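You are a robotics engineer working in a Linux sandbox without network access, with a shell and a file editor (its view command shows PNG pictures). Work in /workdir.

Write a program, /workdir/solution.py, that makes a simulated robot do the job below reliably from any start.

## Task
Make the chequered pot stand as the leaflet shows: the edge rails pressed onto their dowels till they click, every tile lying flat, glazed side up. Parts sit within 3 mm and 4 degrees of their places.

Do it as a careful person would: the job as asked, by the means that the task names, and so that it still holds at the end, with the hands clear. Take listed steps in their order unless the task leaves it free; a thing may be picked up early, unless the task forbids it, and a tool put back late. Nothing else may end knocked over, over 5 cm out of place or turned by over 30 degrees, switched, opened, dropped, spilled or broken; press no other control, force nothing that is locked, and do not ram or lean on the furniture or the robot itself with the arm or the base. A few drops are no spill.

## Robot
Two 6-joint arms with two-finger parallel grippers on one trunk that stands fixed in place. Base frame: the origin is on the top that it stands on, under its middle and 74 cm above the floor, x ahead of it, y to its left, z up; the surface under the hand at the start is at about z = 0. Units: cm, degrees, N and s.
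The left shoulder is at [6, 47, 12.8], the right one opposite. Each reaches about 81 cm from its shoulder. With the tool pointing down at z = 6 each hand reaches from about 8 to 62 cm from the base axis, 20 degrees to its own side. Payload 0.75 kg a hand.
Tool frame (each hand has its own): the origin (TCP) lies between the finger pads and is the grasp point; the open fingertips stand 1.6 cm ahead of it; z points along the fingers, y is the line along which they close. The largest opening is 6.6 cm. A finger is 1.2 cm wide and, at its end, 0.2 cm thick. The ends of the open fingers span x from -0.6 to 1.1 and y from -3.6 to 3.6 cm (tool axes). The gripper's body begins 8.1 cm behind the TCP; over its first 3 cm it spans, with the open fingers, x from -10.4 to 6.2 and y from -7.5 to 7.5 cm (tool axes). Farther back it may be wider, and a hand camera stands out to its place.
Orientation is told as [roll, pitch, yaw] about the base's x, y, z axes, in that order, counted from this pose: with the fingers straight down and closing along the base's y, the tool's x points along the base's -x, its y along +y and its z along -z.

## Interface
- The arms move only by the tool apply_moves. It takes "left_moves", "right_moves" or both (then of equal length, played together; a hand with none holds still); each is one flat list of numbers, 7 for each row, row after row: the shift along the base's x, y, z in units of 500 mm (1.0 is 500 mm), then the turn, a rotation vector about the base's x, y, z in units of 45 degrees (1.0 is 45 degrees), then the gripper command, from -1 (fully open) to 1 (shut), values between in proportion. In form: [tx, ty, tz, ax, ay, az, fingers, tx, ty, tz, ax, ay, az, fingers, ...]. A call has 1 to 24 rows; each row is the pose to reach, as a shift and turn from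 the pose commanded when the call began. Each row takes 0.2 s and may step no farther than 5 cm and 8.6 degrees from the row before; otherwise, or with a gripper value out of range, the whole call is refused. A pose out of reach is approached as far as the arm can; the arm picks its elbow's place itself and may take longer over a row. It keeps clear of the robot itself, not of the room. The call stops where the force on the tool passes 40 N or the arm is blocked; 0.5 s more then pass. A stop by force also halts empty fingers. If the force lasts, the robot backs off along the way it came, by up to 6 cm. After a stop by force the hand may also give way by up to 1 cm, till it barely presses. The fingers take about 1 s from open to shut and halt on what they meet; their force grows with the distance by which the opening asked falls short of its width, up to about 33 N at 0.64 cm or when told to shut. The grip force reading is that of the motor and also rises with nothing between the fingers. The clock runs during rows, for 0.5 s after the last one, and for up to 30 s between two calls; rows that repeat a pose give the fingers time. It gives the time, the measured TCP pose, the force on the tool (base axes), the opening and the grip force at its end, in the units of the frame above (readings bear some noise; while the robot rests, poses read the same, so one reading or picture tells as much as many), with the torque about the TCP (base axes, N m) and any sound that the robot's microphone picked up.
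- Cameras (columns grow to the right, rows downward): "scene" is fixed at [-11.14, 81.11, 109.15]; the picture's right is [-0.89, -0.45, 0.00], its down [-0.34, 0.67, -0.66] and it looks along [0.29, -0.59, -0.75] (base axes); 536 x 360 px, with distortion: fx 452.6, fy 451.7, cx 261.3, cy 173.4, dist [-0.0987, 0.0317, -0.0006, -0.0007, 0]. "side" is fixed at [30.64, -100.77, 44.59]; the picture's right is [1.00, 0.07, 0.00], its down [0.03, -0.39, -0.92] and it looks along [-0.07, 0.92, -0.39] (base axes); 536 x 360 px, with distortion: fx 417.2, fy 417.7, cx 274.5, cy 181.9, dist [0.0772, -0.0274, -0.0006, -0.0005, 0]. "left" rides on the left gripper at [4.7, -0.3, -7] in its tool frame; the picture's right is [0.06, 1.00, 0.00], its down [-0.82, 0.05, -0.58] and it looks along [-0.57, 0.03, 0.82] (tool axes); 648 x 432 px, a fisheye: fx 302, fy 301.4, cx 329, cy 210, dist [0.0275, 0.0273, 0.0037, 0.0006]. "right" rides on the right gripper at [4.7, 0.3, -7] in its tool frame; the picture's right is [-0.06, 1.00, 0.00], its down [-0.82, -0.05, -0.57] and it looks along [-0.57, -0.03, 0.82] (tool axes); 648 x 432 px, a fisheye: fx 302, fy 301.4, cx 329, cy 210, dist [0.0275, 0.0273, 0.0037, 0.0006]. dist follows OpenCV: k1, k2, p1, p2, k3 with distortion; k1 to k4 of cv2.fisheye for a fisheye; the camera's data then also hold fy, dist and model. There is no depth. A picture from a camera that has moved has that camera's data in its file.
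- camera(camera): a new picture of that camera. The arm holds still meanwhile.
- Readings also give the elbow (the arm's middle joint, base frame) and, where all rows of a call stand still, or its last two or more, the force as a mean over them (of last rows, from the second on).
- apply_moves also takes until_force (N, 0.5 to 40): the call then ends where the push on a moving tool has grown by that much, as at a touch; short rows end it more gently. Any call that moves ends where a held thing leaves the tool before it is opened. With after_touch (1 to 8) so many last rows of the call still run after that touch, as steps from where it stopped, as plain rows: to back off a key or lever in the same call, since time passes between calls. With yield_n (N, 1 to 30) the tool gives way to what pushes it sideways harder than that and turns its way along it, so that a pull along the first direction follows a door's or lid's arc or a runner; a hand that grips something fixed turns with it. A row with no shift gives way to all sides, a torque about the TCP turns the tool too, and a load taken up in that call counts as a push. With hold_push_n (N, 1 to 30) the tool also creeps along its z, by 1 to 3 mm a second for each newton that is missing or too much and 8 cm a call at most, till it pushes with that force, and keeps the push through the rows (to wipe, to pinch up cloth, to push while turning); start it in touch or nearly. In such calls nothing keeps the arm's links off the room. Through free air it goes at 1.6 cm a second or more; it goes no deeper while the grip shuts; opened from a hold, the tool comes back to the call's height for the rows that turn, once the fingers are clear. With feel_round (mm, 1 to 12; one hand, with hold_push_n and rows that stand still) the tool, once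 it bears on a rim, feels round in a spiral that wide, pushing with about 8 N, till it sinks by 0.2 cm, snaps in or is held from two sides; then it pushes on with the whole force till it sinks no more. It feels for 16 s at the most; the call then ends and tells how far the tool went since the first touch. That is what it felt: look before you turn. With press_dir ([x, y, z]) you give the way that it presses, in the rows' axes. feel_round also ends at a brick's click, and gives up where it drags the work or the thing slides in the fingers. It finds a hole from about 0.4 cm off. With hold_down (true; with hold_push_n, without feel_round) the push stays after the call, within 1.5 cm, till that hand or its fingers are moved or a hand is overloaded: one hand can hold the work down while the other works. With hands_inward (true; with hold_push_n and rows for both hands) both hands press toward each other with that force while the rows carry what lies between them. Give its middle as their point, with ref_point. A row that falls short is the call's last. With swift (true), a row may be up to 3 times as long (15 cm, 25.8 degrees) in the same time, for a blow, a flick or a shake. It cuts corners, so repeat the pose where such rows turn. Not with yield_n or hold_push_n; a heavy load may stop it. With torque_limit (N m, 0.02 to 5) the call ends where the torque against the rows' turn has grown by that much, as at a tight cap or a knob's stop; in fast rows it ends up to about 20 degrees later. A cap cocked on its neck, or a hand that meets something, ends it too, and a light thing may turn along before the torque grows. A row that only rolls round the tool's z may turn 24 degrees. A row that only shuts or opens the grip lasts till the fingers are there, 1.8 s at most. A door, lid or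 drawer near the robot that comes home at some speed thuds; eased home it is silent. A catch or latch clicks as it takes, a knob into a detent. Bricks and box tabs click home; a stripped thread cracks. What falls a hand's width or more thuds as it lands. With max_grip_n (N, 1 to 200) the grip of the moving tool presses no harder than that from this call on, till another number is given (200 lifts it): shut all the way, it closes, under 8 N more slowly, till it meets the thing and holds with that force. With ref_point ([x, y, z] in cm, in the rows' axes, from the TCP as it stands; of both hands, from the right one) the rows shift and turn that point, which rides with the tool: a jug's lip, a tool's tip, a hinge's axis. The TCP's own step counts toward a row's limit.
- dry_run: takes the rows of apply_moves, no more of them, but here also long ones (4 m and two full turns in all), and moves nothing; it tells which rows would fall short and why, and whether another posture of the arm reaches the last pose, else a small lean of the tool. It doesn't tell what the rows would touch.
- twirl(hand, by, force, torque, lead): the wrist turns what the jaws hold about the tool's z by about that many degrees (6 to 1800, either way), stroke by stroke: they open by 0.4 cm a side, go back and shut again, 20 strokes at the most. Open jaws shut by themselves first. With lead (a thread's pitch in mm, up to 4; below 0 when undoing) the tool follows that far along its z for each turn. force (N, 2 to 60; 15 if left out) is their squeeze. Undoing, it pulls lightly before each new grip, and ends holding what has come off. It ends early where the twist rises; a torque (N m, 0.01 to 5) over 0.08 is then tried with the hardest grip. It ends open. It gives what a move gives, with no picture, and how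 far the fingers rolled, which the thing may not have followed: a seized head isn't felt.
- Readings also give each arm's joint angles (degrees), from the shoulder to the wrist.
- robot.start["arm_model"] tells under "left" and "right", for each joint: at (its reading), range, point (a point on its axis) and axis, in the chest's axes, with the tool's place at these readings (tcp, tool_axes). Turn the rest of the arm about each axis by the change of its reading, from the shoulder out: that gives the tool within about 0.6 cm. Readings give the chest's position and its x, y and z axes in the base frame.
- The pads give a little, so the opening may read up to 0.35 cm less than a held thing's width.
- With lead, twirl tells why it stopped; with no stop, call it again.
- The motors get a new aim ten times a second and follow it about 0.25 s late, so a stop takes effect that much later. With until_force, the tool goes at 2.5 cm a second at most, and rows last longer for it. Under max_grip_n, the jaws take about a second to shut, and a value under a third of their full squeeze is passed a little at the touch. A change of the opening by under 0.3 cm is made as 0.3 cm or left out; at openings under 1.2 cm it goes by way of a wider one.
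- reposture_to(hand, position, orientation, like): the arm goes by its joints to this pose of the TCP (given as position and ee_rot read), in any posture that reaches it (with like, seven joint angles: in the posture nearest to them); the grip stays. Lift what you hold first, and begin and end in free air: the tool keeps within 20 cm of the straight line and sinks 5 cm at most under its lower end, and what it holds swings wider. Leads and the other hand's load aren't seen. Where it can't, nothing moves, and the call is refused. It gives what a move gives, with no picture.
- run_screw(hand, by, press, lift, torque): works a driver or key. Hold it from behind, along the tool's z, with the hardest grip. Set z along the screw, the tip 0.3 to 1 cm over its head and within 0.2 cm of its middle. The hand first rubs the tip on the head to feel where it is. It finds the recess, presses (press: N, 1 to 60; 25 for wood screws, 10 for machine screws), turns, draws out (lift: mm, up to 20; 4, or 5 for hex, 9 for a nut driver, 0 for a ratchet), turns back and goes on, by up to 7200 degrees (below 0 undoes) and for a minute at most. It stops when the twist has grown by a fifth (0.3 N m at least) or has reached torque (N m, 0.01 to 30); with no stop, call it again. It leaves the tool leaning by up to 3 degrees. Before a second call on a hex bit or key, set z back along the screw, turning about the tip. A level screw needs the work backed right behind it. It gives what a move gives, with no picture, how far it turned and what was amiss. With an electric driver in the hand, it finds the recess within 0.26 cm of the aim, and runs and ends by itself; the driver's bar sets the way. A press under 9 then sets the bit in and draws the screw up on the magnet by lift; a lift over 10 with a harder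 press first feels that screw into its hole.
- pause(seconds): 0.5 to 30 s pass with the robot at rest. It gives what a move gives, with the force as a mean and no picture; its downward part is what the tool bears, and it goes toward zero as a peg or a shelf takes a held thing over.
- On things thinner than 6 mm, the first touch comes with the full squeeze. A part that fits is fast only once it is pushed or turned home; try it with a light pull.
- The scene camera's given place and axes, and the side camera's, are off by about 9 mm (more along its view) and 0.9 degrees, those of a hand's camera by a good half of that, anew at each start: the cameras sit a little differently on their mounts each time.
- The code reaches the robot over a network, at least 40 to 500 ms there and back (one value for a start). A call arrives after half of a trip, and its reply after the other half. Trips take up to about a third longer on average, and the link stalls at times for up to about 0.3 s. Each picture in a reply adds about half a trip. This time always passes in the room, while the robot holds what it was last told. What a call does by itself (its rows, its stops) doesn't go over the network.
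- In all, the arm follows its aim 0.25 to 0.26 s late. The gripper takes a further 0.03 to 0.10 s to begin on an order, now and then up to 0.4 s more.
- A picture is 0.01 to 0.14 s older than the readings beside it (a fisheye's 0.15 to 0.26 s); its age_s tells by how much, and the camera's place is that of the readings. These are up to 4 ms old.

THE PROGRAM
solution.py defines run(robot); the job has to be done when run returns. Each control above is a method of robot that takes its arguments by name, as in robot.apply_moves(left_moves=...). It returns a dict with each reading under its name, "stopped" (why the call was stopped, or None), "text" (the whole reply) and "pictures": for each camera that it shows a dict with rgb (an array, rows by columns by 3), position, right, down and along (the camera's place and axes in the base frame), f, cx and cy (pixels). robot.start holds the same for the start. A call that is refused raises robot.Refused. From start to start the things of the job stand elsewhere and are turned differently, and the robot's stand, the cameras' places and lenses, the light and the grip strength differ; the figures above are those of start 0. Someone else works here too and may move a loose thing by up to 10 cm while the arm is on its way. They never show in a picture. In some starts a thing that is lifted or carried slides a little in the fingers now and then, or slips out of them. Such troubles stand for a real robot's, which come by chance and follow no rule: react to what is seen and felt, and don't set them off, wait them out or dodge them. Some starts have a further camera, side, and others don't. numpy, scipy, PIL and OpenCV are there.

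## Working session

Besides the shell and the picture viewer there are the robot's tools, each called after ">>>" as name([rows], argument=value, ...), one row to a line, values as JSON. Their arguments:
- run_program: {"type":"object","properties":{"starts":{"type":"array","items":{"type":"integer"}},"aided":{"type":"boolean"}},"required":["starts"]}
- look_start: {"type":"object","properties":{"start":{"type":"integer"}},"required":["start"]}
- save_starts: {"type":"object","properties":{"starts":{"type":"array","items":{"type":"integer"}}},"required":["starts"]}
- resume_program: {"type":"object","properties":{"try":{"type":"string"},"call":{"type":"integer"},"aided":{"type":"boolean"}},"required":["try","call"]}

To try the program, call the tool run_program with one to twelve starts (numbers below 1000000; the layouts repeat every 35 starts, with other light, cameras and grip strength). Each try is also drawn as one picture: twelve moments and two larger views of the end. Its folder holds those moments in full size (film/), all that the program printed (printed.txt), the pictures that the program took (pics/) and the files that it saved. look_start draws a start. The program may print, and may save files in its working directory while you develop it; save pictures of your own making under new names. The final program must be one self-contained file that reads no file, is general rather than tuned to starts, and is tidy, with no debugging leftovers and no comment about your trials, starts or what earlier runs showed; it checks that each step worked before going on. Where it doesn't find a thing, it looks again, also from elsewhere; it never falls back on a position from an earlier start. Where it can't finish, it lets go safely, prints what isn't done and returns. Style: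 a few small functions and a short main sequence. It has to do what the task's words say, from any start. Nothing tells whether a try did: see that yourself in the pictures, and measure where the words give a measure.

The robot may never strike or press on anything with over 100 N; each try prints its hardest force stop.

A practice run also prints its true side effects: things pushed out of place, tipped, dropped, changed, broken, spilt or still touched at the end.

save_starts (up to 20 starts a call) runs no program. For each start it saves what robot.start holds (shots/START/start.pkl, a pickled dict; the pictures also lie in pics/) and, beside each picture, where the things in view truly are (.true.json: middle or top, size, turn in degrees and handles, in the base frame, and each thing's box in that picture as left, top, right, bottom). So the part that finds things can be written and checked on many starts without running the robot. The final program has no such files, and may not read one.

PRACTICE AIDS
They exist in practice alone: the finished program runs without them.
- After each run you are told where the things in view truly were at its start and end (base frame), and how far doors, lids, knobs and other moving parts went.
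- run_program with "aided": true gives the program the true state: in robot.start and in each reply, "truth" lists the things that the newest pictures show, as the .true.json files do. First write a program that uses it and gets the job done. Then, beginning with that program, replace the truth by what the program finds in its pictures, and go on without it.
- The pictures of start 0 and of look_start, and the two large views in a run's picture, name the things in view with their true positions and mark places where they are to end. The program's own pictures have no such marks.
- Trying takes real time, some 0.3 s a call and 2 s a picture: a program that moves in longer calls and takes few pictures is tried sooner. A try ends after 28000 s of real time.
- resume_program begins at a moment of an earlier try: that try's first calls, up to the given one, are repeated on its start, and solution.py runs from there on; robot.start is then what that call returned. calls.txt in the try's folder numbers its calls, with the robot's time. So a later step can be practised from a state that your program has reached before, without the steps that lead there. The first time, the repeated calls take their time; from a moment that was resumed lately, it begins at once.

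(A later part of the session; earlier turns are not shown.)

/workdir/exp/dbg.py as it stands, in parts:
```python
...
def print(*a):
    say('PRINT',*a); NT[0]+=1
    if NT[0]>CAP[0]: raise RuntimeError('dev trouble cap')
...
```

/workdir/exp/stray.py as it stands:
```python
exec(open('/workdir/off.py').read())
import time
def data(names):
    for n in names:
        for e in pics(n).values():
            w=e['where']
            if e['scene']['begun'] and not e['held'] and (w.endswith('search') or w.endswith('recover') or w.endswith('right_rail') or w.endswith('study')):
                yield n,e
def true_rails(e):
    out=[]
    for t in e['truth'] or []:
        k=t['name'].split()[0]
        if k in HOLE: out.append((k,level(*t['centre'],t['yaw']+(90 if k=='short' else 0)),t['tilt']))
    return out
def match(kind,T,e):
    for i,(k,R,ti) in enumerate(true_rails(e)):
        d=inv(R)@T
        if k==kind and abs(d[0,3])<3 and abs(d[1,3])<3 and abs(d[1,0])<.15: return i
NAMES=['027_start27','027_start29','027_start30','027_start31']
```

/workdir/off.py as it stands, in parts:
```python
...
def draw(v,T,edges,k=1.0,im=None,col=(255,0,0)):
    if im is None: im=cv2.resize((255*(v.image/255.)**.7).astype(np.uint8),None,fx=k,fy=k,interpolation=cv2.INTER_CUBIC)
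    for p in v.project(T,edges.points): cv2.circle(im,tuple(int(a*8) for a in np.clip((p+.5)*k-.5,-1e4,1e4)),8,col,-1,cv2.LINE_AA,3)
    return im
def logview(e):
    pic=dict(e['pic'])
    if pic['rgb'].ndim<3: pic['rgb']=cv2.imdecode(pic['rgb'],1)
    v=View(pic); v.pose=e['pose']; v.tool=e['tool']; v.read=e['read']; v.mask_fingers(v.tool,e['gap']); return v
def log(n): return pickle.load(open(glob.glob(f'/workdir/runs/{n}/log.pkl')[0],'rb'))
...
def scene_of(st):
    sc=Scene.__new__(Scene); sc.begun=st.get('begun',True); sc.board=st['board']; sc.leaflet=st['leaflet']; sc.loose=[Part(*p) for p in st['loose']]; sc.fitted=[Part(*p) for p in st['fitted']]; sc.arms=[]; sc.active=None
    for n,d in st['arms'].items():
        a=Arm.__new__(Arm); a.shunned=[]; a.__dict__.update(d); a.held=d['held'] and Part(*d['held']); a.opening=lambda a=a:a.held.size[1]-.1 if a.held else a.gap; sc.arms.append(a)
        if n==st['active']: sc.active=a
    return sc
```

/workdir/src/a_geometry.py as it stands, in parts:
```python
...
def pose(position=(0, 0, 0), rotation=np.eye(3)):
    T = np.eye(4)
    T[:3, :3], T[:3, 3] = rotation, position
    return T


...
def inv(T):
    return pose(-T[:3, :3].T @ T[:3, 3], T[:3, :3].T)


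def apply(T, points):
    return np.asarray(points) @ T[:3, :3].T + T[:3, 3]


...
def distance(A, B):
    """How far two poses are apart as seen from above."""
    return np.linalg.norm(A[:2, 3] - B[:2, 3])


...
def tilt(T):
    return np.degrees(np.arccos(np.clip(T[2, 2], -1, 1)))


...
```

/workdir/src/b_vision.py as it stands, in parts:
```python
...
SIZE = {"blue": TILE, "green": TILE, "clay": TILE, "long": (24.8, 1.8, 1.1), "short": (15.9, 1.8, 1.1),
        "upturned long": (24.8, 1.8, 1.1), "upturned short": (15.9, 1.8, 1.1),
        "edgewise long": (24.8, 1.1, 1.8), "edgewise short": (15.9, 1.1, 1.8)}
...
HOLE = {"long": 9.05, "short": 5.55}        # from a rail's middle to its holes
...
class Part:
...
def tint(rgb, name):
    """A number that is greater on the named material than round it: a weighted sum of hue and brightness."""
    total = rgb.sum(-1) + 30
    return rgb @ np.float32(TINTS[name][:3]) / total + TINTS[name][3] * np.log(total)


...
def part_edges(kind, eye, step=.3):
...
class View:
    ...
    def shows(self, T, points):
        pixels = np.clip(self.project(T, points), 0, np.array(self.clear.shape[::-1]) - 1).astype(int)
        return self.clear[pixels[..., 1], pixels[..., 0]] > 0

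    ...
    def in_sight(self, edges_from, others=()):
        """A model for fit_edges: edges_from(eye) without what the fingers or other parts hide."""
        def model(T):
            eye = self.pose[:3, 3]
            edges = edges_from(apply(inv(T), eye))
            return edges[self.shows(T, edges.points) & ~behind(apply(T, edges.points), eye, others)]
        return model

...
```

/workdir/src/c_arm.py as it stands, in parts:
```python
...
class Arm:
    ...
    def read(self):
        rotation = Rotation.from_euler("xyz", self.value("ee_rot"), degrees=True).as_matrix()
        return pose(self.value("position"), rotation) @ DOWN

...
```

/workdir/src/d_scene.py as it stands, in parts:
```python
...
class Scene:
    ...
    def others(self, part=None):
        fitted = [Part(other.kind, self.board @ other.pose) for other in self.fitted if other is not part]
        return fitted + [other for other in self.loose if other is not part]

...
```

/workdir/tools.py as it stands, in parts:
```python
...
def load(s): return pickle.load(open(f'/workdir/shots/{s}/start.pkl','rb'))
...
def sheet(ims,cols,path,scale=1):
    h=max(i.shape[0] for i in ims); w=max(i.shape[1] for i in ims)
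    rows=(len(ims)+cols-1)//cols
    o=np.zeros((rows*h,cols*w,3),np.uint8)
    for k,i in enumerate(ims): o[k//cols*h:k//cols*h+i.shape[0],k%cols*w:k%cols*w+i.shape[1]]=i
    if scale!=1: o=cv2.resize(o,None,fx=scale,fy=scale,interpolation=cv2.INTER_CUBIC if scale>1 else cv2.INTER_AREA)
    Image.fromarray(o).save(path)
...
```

View /tmp/a.png

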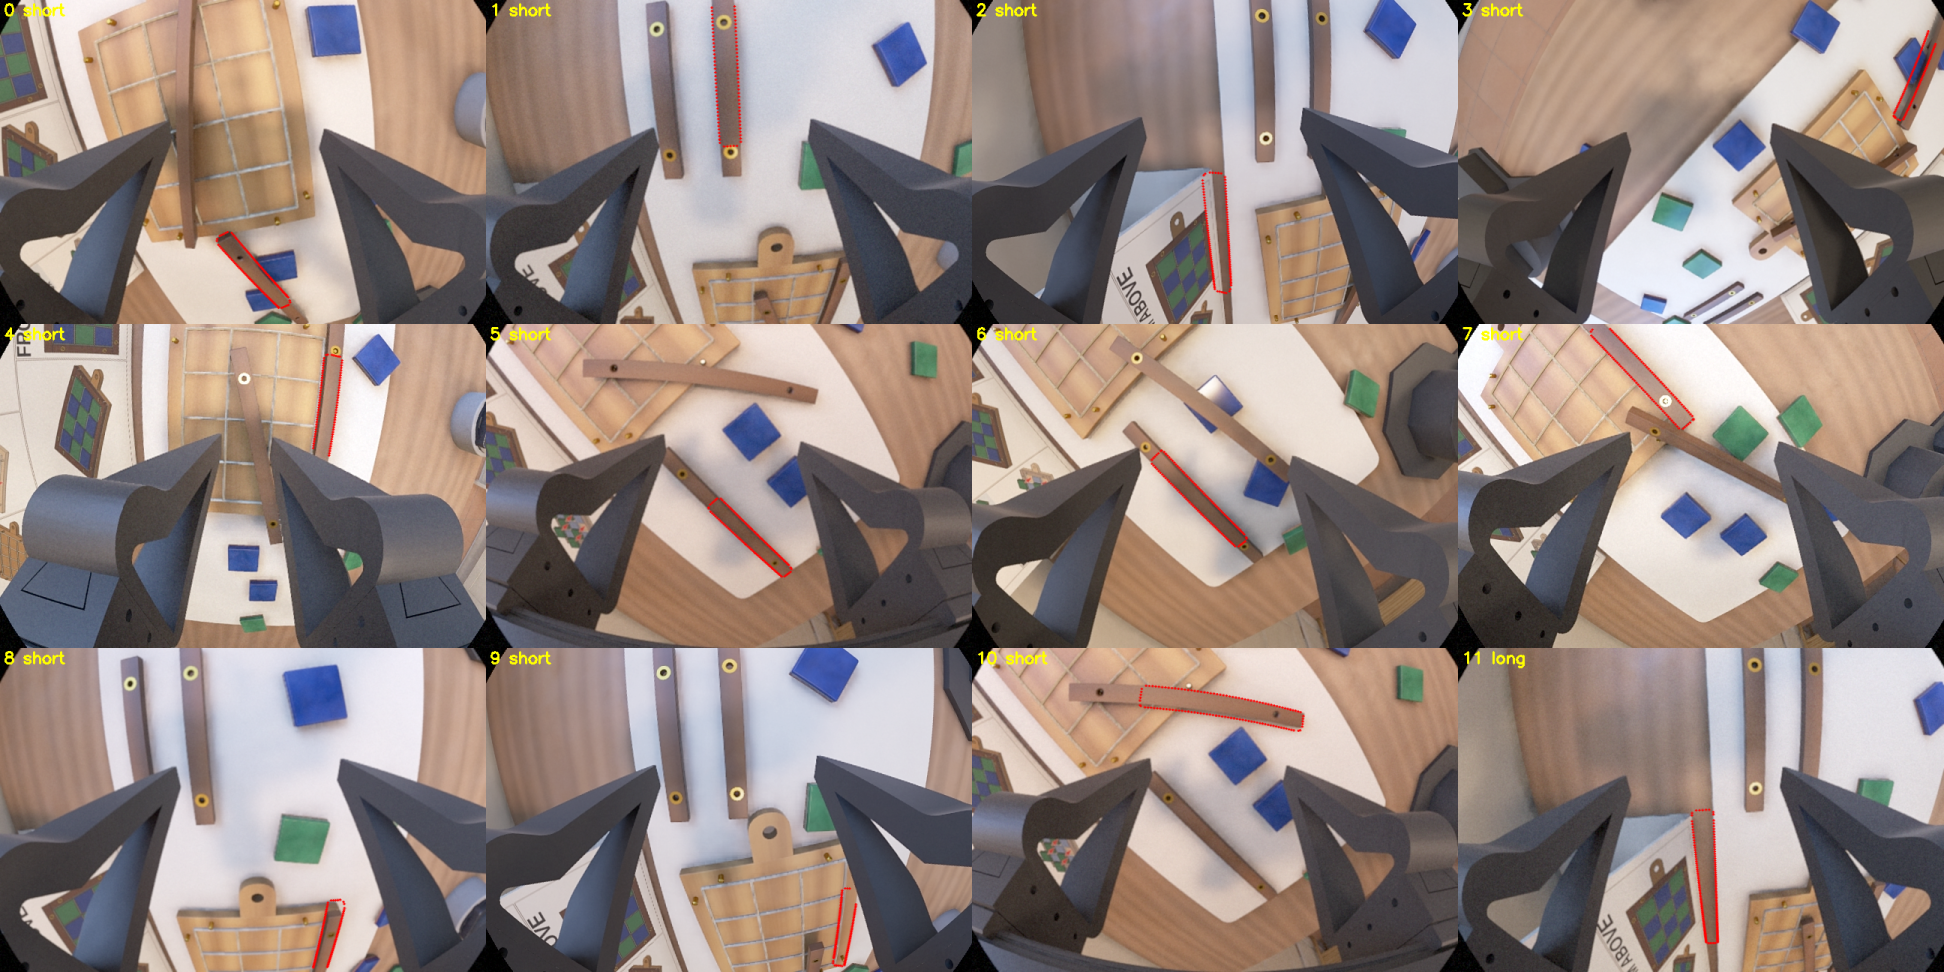

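```bash
cd /workdir && cat > /tmp/t8.py <<'E'
exec(open('/workdir/exp/stray.py').read())
import warnings; warnings.simplefilter('ignore')
D=list(data(NAMES)); rows=pickle.load(open('/tmp/stray2.pkl','rb'))
def covers(other,T,L,eye):
    points=apply(T,np.outer(np.linspace(-.4,.4,5),(L,0,0)))
    lv=eye+(points-eye)*(other.pose[2,3]-eye[2])/(points[:,2:]-eye[2])
    return (abs(apply(inv(other.pose),lv)[:,:2])<(other.size[0]/2+2,1.6)).all(1).mean()>.5
def known(r):
    e=D[r['j']][1]; sc=scene_of(e['scene'])
    ks=[o for o in sc.others() if o.kind in HOLE]
    if r['kind']=='short': ks+=[Part(k,T) for k,T,_ in true_rails(e) if k=='long']
    return any(covers(o,r['T'],SIZE[r['kind']][0],e['pose'][:3,3]) for o in ks)
rows=[r for r in rows if r['room']>3 and .5<r['T'][2,3]<7 and r['db'] and r['sh']>.6]
for r in rows: r['known']=known(r)
rows=[r for r in rows if not r['known']]
def ev(name,ok):
    good=[r for r in rows if ok(r)]
    tp={(r['j'],r['m']) for r in good if r['m'] is not None}; fp={(r['j'],r['kind'],*np.round(r['T'][:2,3]/4)) for r in good if r['m'] is None}
    cases={}
    for j,m in tp:
        k,T,ti=true_rails(D[j][1])[m]; key=(D[j][0][-2:],k,int(T[0,3]),int(T[1,3]),int(ti)); cases[key]=cases.get(key,0)+1
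    print(name,'tp',len(tp),'fp',len(fp),'cases',len(cases)); return good,cases
for a in (.3,.45,.6):
  for vis in (4,5):
    for en in (1,2):
      g,c=ev(f'sec>{a} vis{vis} ends{en}',lambda r:np.nanmin(r['sec'])>a and np.isfinite(r['sec']).sum()>=vis and (r['ends']>.3).sum()>=en and not (r['ends']<.3).any())
for en in (2,1):
    g,c=ev('x',lambda r:np.nanmin(r['sec'])>.45 and np.isfinite(r['sec']).sum()>=5 and (r['ends']>.3).sum()>=en and not (r['ends']<.3).any()); print(sorted(c.items()))
fp={}
for r in g:
    if r['m'] is None: fp.setdefault((r['j'],r['kind'],*np.round(r['T'][:2,3]/4)),r)
fp=list(fp.values()); rng=np.random.default_rng(0); ims=[]
for i in rng.permutation(len(fp))[:12]:
    r=fp[i]; v=logview(D[r['j']][1]); k2='upturned '+r['kind']
    im=draw(v,r['T'],v.in_sight(lambda eye:part_edges(k2,eye))(r['T'])); cv2.putText(im,f"{len(ims)} {r['kind']}",(5,20),0,.7,(255,255,0),2); ims.append(im)
    print(len(ims)-1,r['kind'],r['T'][:3,3],round(tilt(r['T'])),round(r['sh'],2),r['sec'],r['ends'])
sheet(ims,4,'/tmp/a.png',.75)
E
python3 /tmp/t8.py
```

```text
sec>0.3 vis4 ends1 tp 25 fp 14 cases 9
sec>0.3 vis4 ends2 tp 9 fp 2 cases 4
sec>0.3 vis5 ends1 tp 23 fp 10 cases 9
sec>0.3 vis5 ends2 tp 9 fp 2 cases 4
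sec>0.45 vis4 ends1 tp 22 fp 14 cases 7
sec>0.45 vis4 ends2 tp 7 fp 2 cases 2
sec>0.45 vis5 ends1 tp 20 fp 10 cases 7
sec>0.45 vis5 ends2 tp 7 fp 2 cases 2
sec>0.6 vis4 ends1 tp 18 fp 7 cases 5
sec>0.6 vis4 ends2 tp 6 fp 1 cases 2
sec>0.6 vis5 ends1 tp 16 fp 3 cases 5
sec>0.6 vis5 ends2 tp 6 fp 1 cases 2
x tp 7 fp 2 cases 2
[(('30', 'long', 33, 19, 172), 6), (('31', 'long', 27, 23, 36), 1)]
x tp 20 fp 10 cases 7
[(('29', 'long', 24, -9, 168), 4), (('29', 'long', 32, 7, 171), 2), (('29', 'long', 36, 0, 0), 1), (('30', 'long', 25, 18, 90), 1), (('30', 'long', 33, 19, 172), 7), (('30', 'long', 37, -5, 90), 1), (('31', 'long', 27, 23, 36), 4)]
0 long [31.93 -6.26  3.9 ] 21 0.68 [0.53 0.63 0.67 0.75 0.9   nan] [0.86  nan]
1 long [28.08 -3.69  3.16] 6 0.66 [0.59 0.55 0.73 0.68 0.84 0.55] [0.9  0.55]
2 long [31.84 -6.35  4.38] 9 0.8 [0.6  0.96 0.8  0.85 0.67  nan] [ 1. nan]
3 long [37.94 -1.18  1.56] 14 0.78 [0.8  0.97 1.   0.76 0.64 0.81] [0.31 0.67]
4 long [31.92 -5.57  2.37] 18 0.67 [0.71 0.55 0.72 0.69 0.48  nan] [0.86  nan]
5 long [31.32 -6.25  1.99] 21 0.65 [0.73 0.5  0.5  0.56 0.69 0.75] [0.43  nan]
6 long [26.24 27.42  2.56] 26 0.94 [0.82 1.   1.   1.   1.    nan] [0.38  nan]
7 long [30.88 -3.75  1.76] 35 0.68 [0.88 0.79 0.5  0.58 0.61  nan] [0.81  nan]
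8 long [26.95 27.24  4.19] 7 0.87 [0.47 0.61 0.69 0.54 0.79  nan] [0.57  nan]
9 long [30.6  -5.    1.67] 6 0.92 [0.94 1.   1.   0.95 0.58  nan] [ 1. nan]
```

View /tmp/a.png

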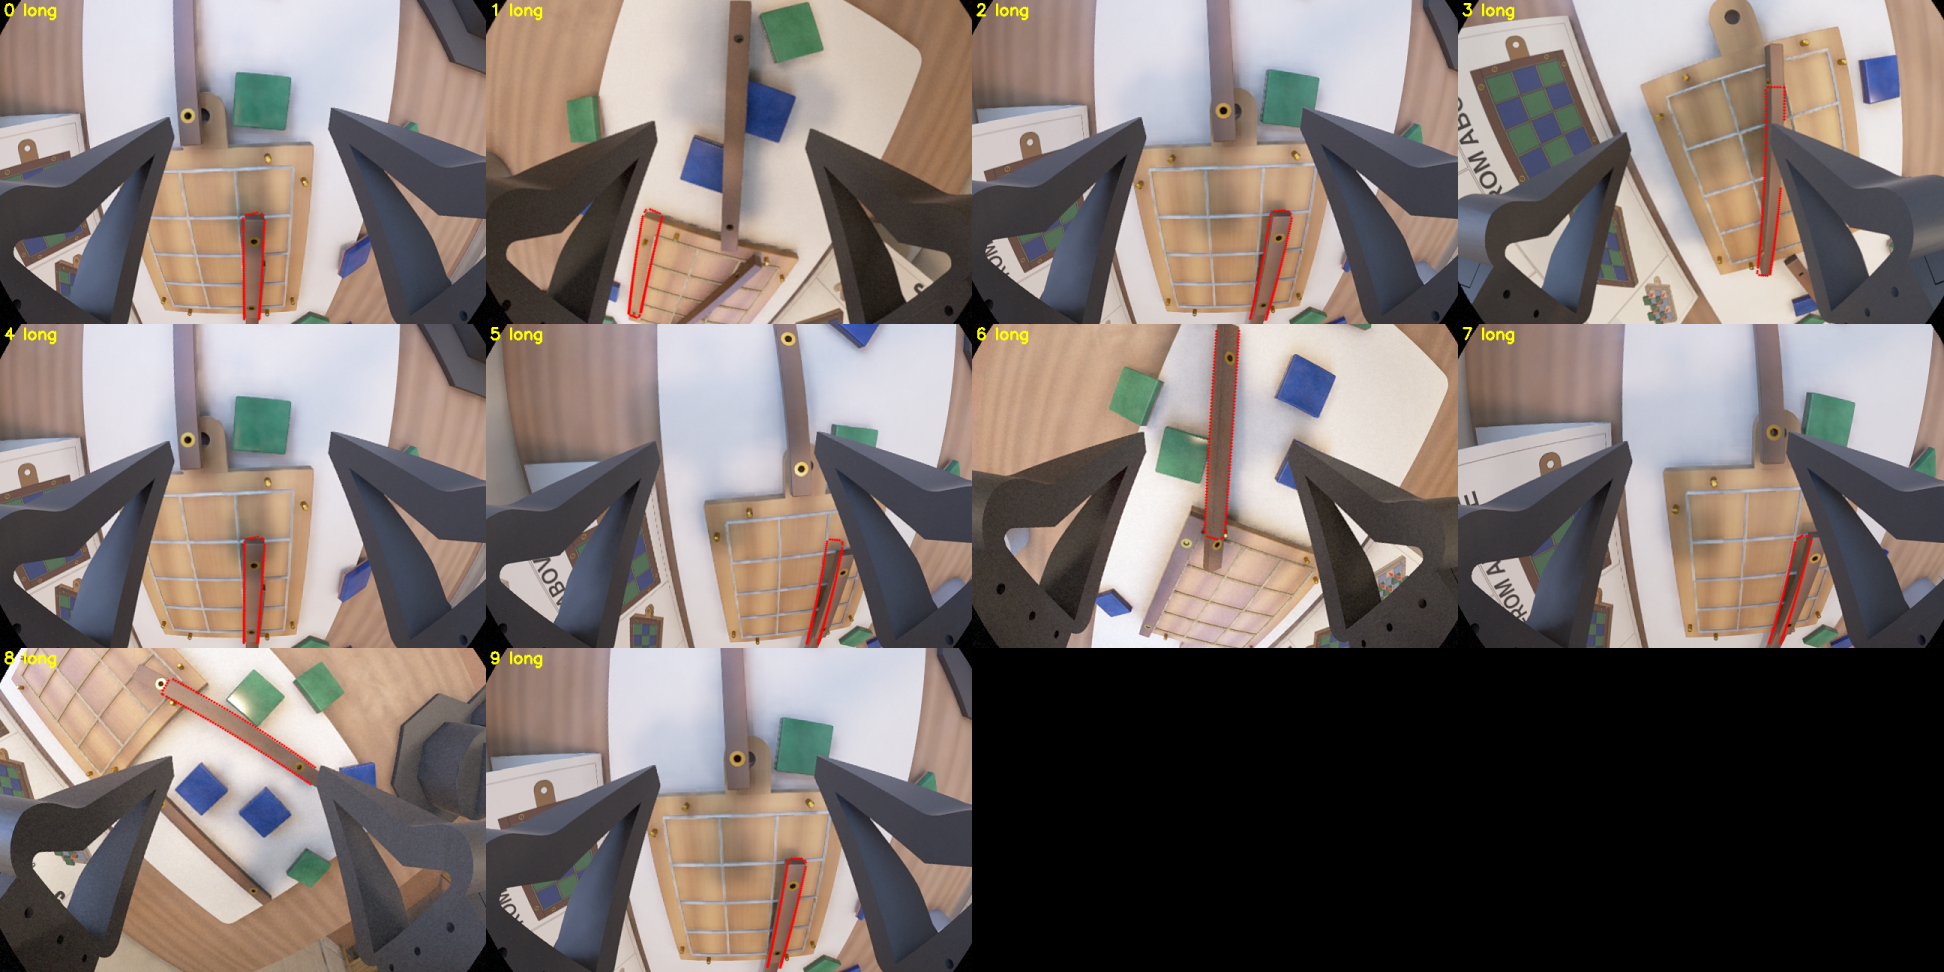

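```bash
cd /workdir && cat > /tmp/t9.py <<'E'
exec(open('/workdir/exp/stray.py').read())
import warnings; warnings.simplefilter('ignore')
D=list(data(NAMES)); R=pickle.load(open('/tmp/stray1.pkl','rb')); rows=pickle.load(open('/tmp/stray2.pkl','rb'))
for j,(n,e) in enumerate(D):
    v=logview(e); sc=scene_of(e['scene'])
    for i,(k,T,ti) in enumerate(true_rails(e)):
        if any(distance(o.pose,T)<1.5 and o.kind==k for o in sc.others()): continue
        pts=np.outer(np.linspace(-.5,.5,11),(SIZE[k][0],0,0)); vis=v.shows(T,pts).mean()
        if vis<.8 or distance(T,v.pose)>17: continue
        rr=[r for r in rows if r['j']==j and r['m']==i]; b=max(rr,key=lambda r:r['sh']) if rr else None
        print(j,n[-2:],e['call'],k,T[:3,3],ti,'vis',round(vis,1),len(rr),b and (round(b['sh'],2),b['sec'],b['ends'],bool(b['db']),b['T'][:3,3]))
E
python3 /tmp/t9.py | sed 's/array//g; s/np.float64//g' | cut -c1-200
```

```text
0 27 62 long [33.3 25.3  3.4] 2 vis 0.9 0 None
2 27 105 long [33.3 25.3  3.4] 2 vis 0.9 0 None
54 29 61 long [32.3  7.6  3.4] 171 vis 1.0 2 ((0.72), ([0.83, 0.89, 0.56, 0.29, 0.93, 0.81]), ([0.71, 0.74]), True, ([33.28,  6.85,  4.01]))
58 29 107 long [36.7 -0.3  3.8] 0 vis 0.9 5 ((0.74), ([0.54, 0.5 , 0.75, 0.68, 0.86, 1.  ]), ([nan,  1.]), True, ([36.66,  0.11,  4.12]))
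60 29 130 long [24.1 -9.2  2.8] 168 vis 0.8 4 ((0.92), ([0.78, 0.96, 0.74, 1.  , 1.  , 0.88]), ([nan,  1.]), True, ([24.12, -8.94,  2.95]))
61 29 132 long [24.1 -9.2  2.8] 168 vis 0.9 5 ((0.93), ([ nan, 0.94, 1.  , 1.  , 1.  , 0.81]), ([ nan, 0.61]), False, ([ 25.48, -10.71,   2.31]))
62 29 134 long [24.1 -9.2  2.8] 168 vis 0.9 3 ((0.87), ([ nan, 0.82, 0.7 , 1.  , 1.  , 0.88]), ([ nan, 0.88]), False, ([ 26.03, -10.71,   1.93]))
67 29 196 short [ 39.9 -33.3   2.8] 8 vis 1.0 5 ((0.86), ([1.  , 1.  , 0.79, 0.54, 0.86, 0.9 ]), ([1., 1.]), True, ([ 39.68, -33.47,   1.39]))
87 30 59 long [36.5 19.8  2.9] 179 vis 0.9 0 None
88 30 78 long [33.9 19.   3. ] 172 vis 0.8 0 None
89 30 81 long [25.3 18.   2.1] 90 vis 1.0 2 ((0.56), ([0.5 , 0.5 , 0.87, 0.68, 0.5 ,  nan]), ([0.33,  nan]), False, ([24.86, 20.87,  4.37]))
90 30 83 long [25.3 18.   2.1] 90 vis 0.9 3 ((0.56), ([0.54, 0.66, 0.66, 0.51, 0.5 , 0.46]), ([0.45,  nan]), True, ([24.52, 18.95,  4.3 ]))
91 30 85 long [25.3 18.   2.1] 90 vis 0.9 2 ((0.61), ([0.5 , 0.5 , 0.5 , 0.72, 0.76, 0.66]), ([0.57,  nan]), True, ([25.44, 17.79,  3.02]))
91 30 85 long [33.9 19.   3. ] 172 vis 0.9 0 None
94 30 109 long [33.9 19.   3. ] 172 vis 1.0 3 ((0.88), ([0.87, 1.  , 0.99, 0.61, 0.81, 1.  ]), ([0.89, 1.  ]), True, ([33.65, 19.08,  2.87]))
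99 30 121 long [37.9 -5.   4.1] 90 vis 1.0 0 None
115 30 155 long [33.9 19.   3. ] 172 vis 1.0 0 None
116 30 157 long [33.9 19.   3. ] 172 vis 0.9 0 None
117 30 159 long [33.9 19.   3. ] 172 vis 0.9 2 ((0.61), ([0.54, 0.5 , 0.5 , 0.76, 0.75, 0.61]), ([0.57, 0.7 ]), True, ([35.1 , 18.49,  1.75]))
118 30 162 long [33.9 19.   3. ] 172 vis 0.8 0 None
119 30 165 long [37.9 -5.   4.1] 90 vis 0.8 1 ((0.58), ([0.65, 0.42, 0.03, 0.58, 0.78, 0.85]), ([0.57, 0.14]), True, ([37.51, -5.14,  3.08]))
120 30 167 long [37.9 -5.   4.1] 90 vis 1.0 0 None
121 30 169 long [37.9 -5.   4.1] 90 vis 1.0 0 None
122 30 175 long [37.9 -5.   4.1] 90 vis 1.0 0 None
137 30 239 long [37.7 -5.   4.1] 90 vis 0.9 0 None
138 30 245 long [37.7 -5.   4.1] 90 vis 0.9 4 ((0.72), ([0.46, 0.21, 0.23, 0.05, 0.7 , 0.69]), ([0.69, 0.02]), True, ([37.89, -6.53,  1.95]))
146 31 62 long [28.3 22.8  3. ] 6 vis 0.9 3 ((0.8), ([0.38, 0.47, 1.  , 1.  , 1.  , 1.  ]), ([0.9, nan]), True, ([28.3 , 22.93,  3.03]))
148 31 116 long [27.6 23.8  3.3] 36 vis 1.0 6 ((0.95), ([0.92, 0.88, 0.99, 0.99, 1.  , 1.  ]), ([0.71, 0.86]), True, ([27.53, 23.44,  3.89]))
149 31 118 long [27.6 23.8  3.3] 36 vis 0.9 3 ((0.95), ([0.96, 0.8 , 1.  , 1.  , 1.  , 1.  ]), ([0.73,  nan]), True, ([27.3 , 24.37,  4.35]))
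150 31 120 long [27.6 23.8  3.3] 36 vis 0.9 2 ((0.93), ([0.8 , 0.82, 0.96, 1.  , 1.  , 1.  ]), ([0.86,  nan]), True, ([27.77, 23.05,  3.02]))
151 31 138 long [35.5  9.   3.8] 0 vis 1.0 0 None
152 31 140 long [35.5  9.   3.8] 0 vis 1.0 0 None
```

```bash
cd /workdir && cat > /tmp/t10.py <<'E'
exec(open('/workdir/exp/stray.py').read())
D=list(data(NAMES))
ims=[]
for j in (0,54,87,99,120,151):
    v=logview(D[j][1]); I=cv2.GaussianBlur(v.image,(0,0),.8)
    def show(a,lo=None,hi=None):
        m=np.median(a[v.clear>0]); return np.repeat(np.uint8(np.clip((a-m)/hi*127+128,0,255))[...,None],3,2)[:330]
    tot=I.sum(2)+30
    ims+=[v.image.astype(np.uint8)[:330],show(tint(I,'rail'),0,.15),show(-np.log(I[...,1]+10),0,.6),show(-np.log(I[...,0]+10),0,.6)]
sheet(ims,4,'/tmp/a.png',.72)
E
python3 /tmp/t10.py
```

```text
(no output)
```

View /tmp/a.png

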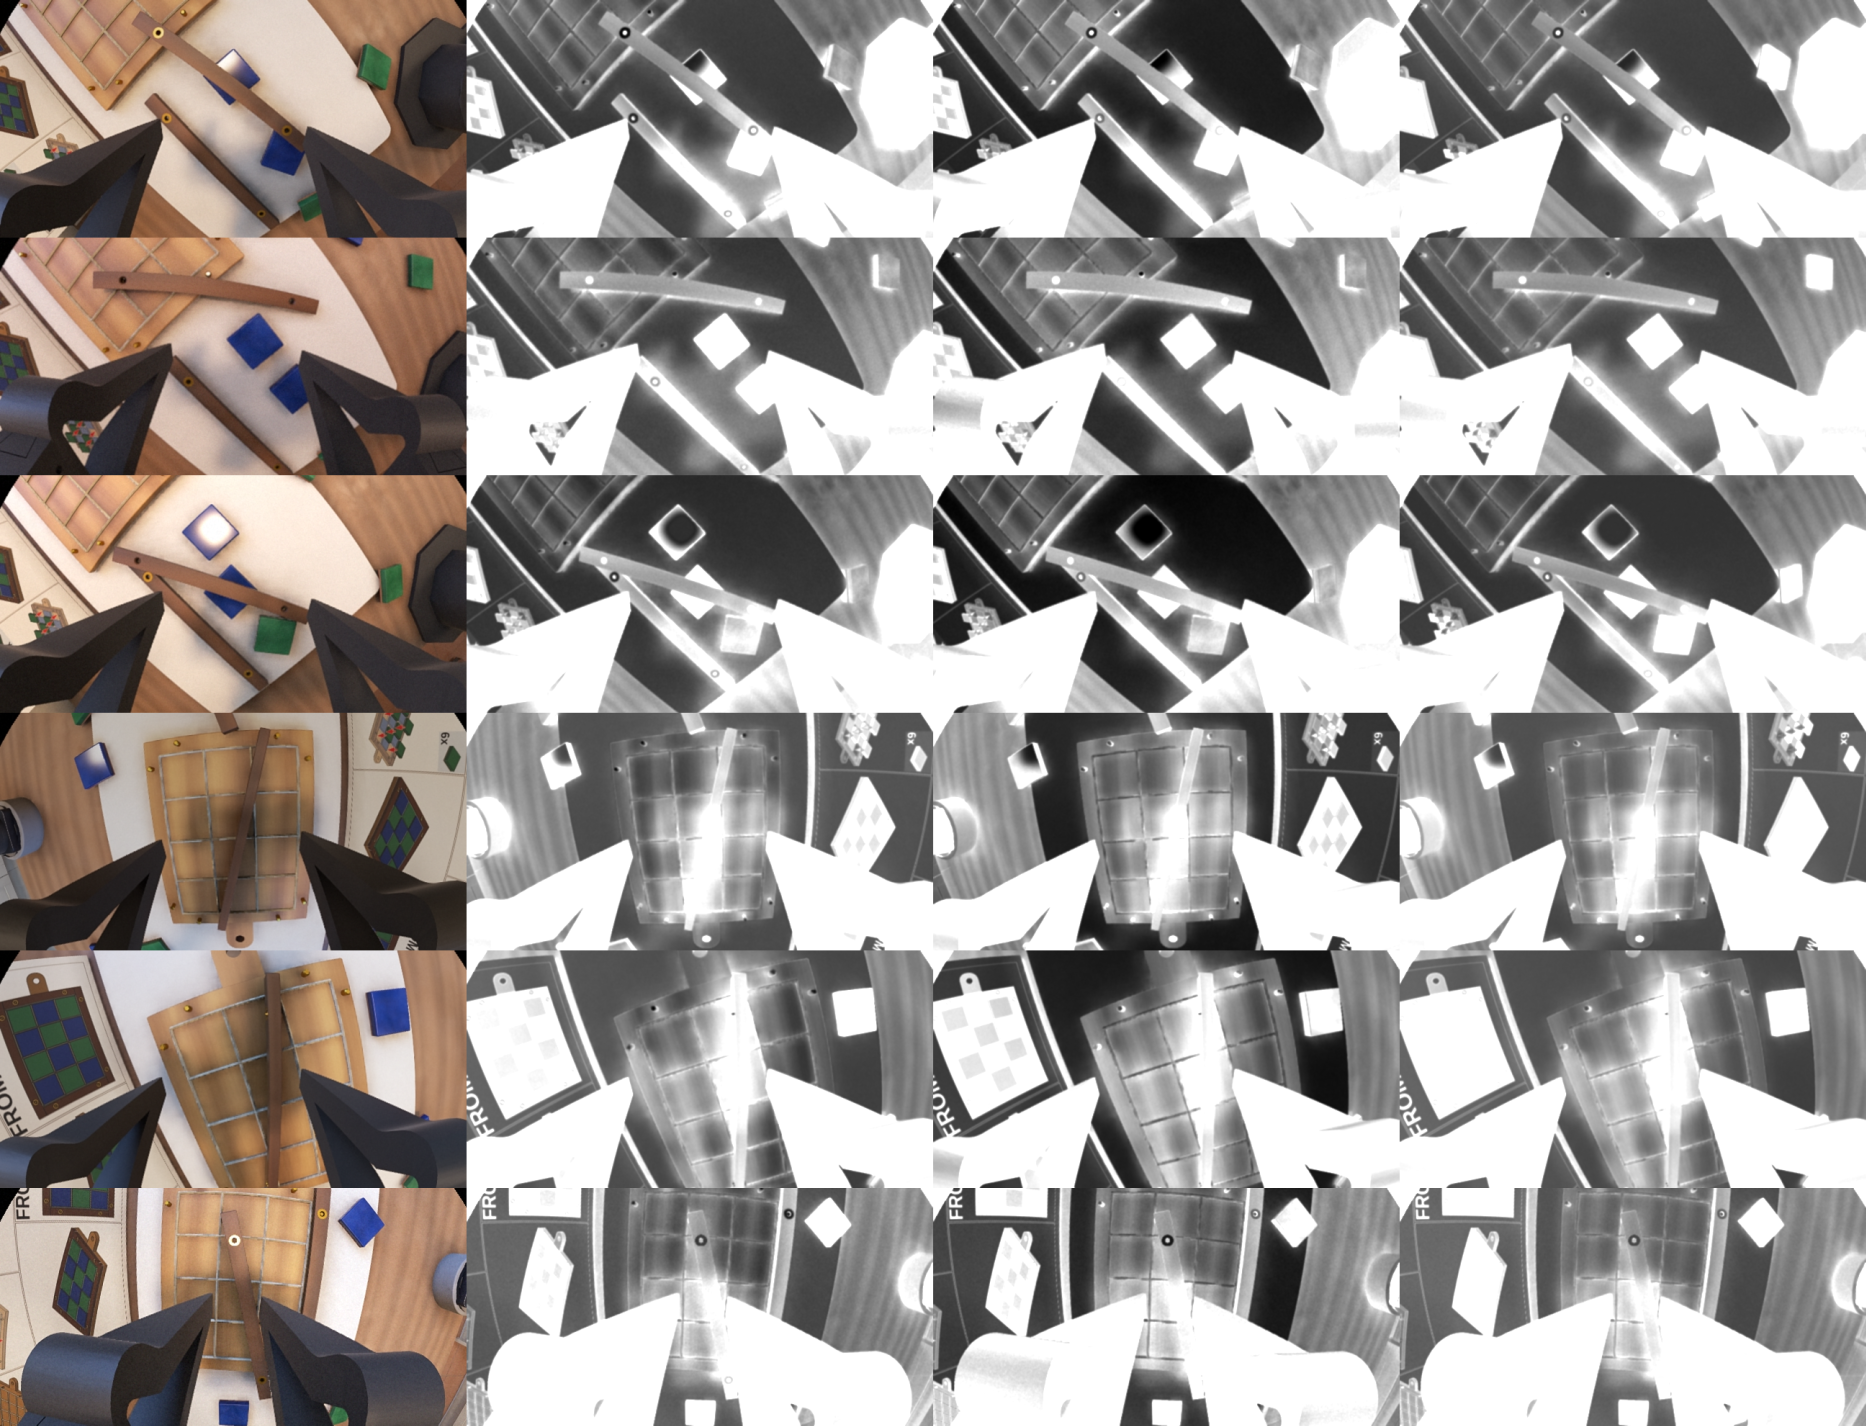

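```bash
cd /workdir && cat > /tmp/t10.py <<'E'
exec(open('/workdir/exp/stray.py').read())
D=list(data(NAMES))
ims=[]
for j in (0,54,87,99,120,151):
    v=logview(D[j][1]); I=cv2.GaussianBlur(v.image,(0,0),1.0)
    def show(a,lo=None,hi=None):
        m=np.median(a[v.clear>0]); return np.repeat(np.uint8(np.clip((a-m)/hi*127+128,0,255))[...,None],3,2)[:330]
    tot=I.sum(2)+30; r,g,b=np.moveaxis(I,2,0)
    ims+=[v.image.astype(np.uint8)[:330],show((r-g-.5*abs(g-b))/tot,0,.08),show((r-g-.8*abs(g-b))/tot,0,.08),show((r-g-.7*abs(g-b))/tot-.04*np.log(tot),0,.08)]
sheet(ims,4,'/tmp/a.png',.72)
E
python3 /tmp/t10.py
```

```text
(no output)
```

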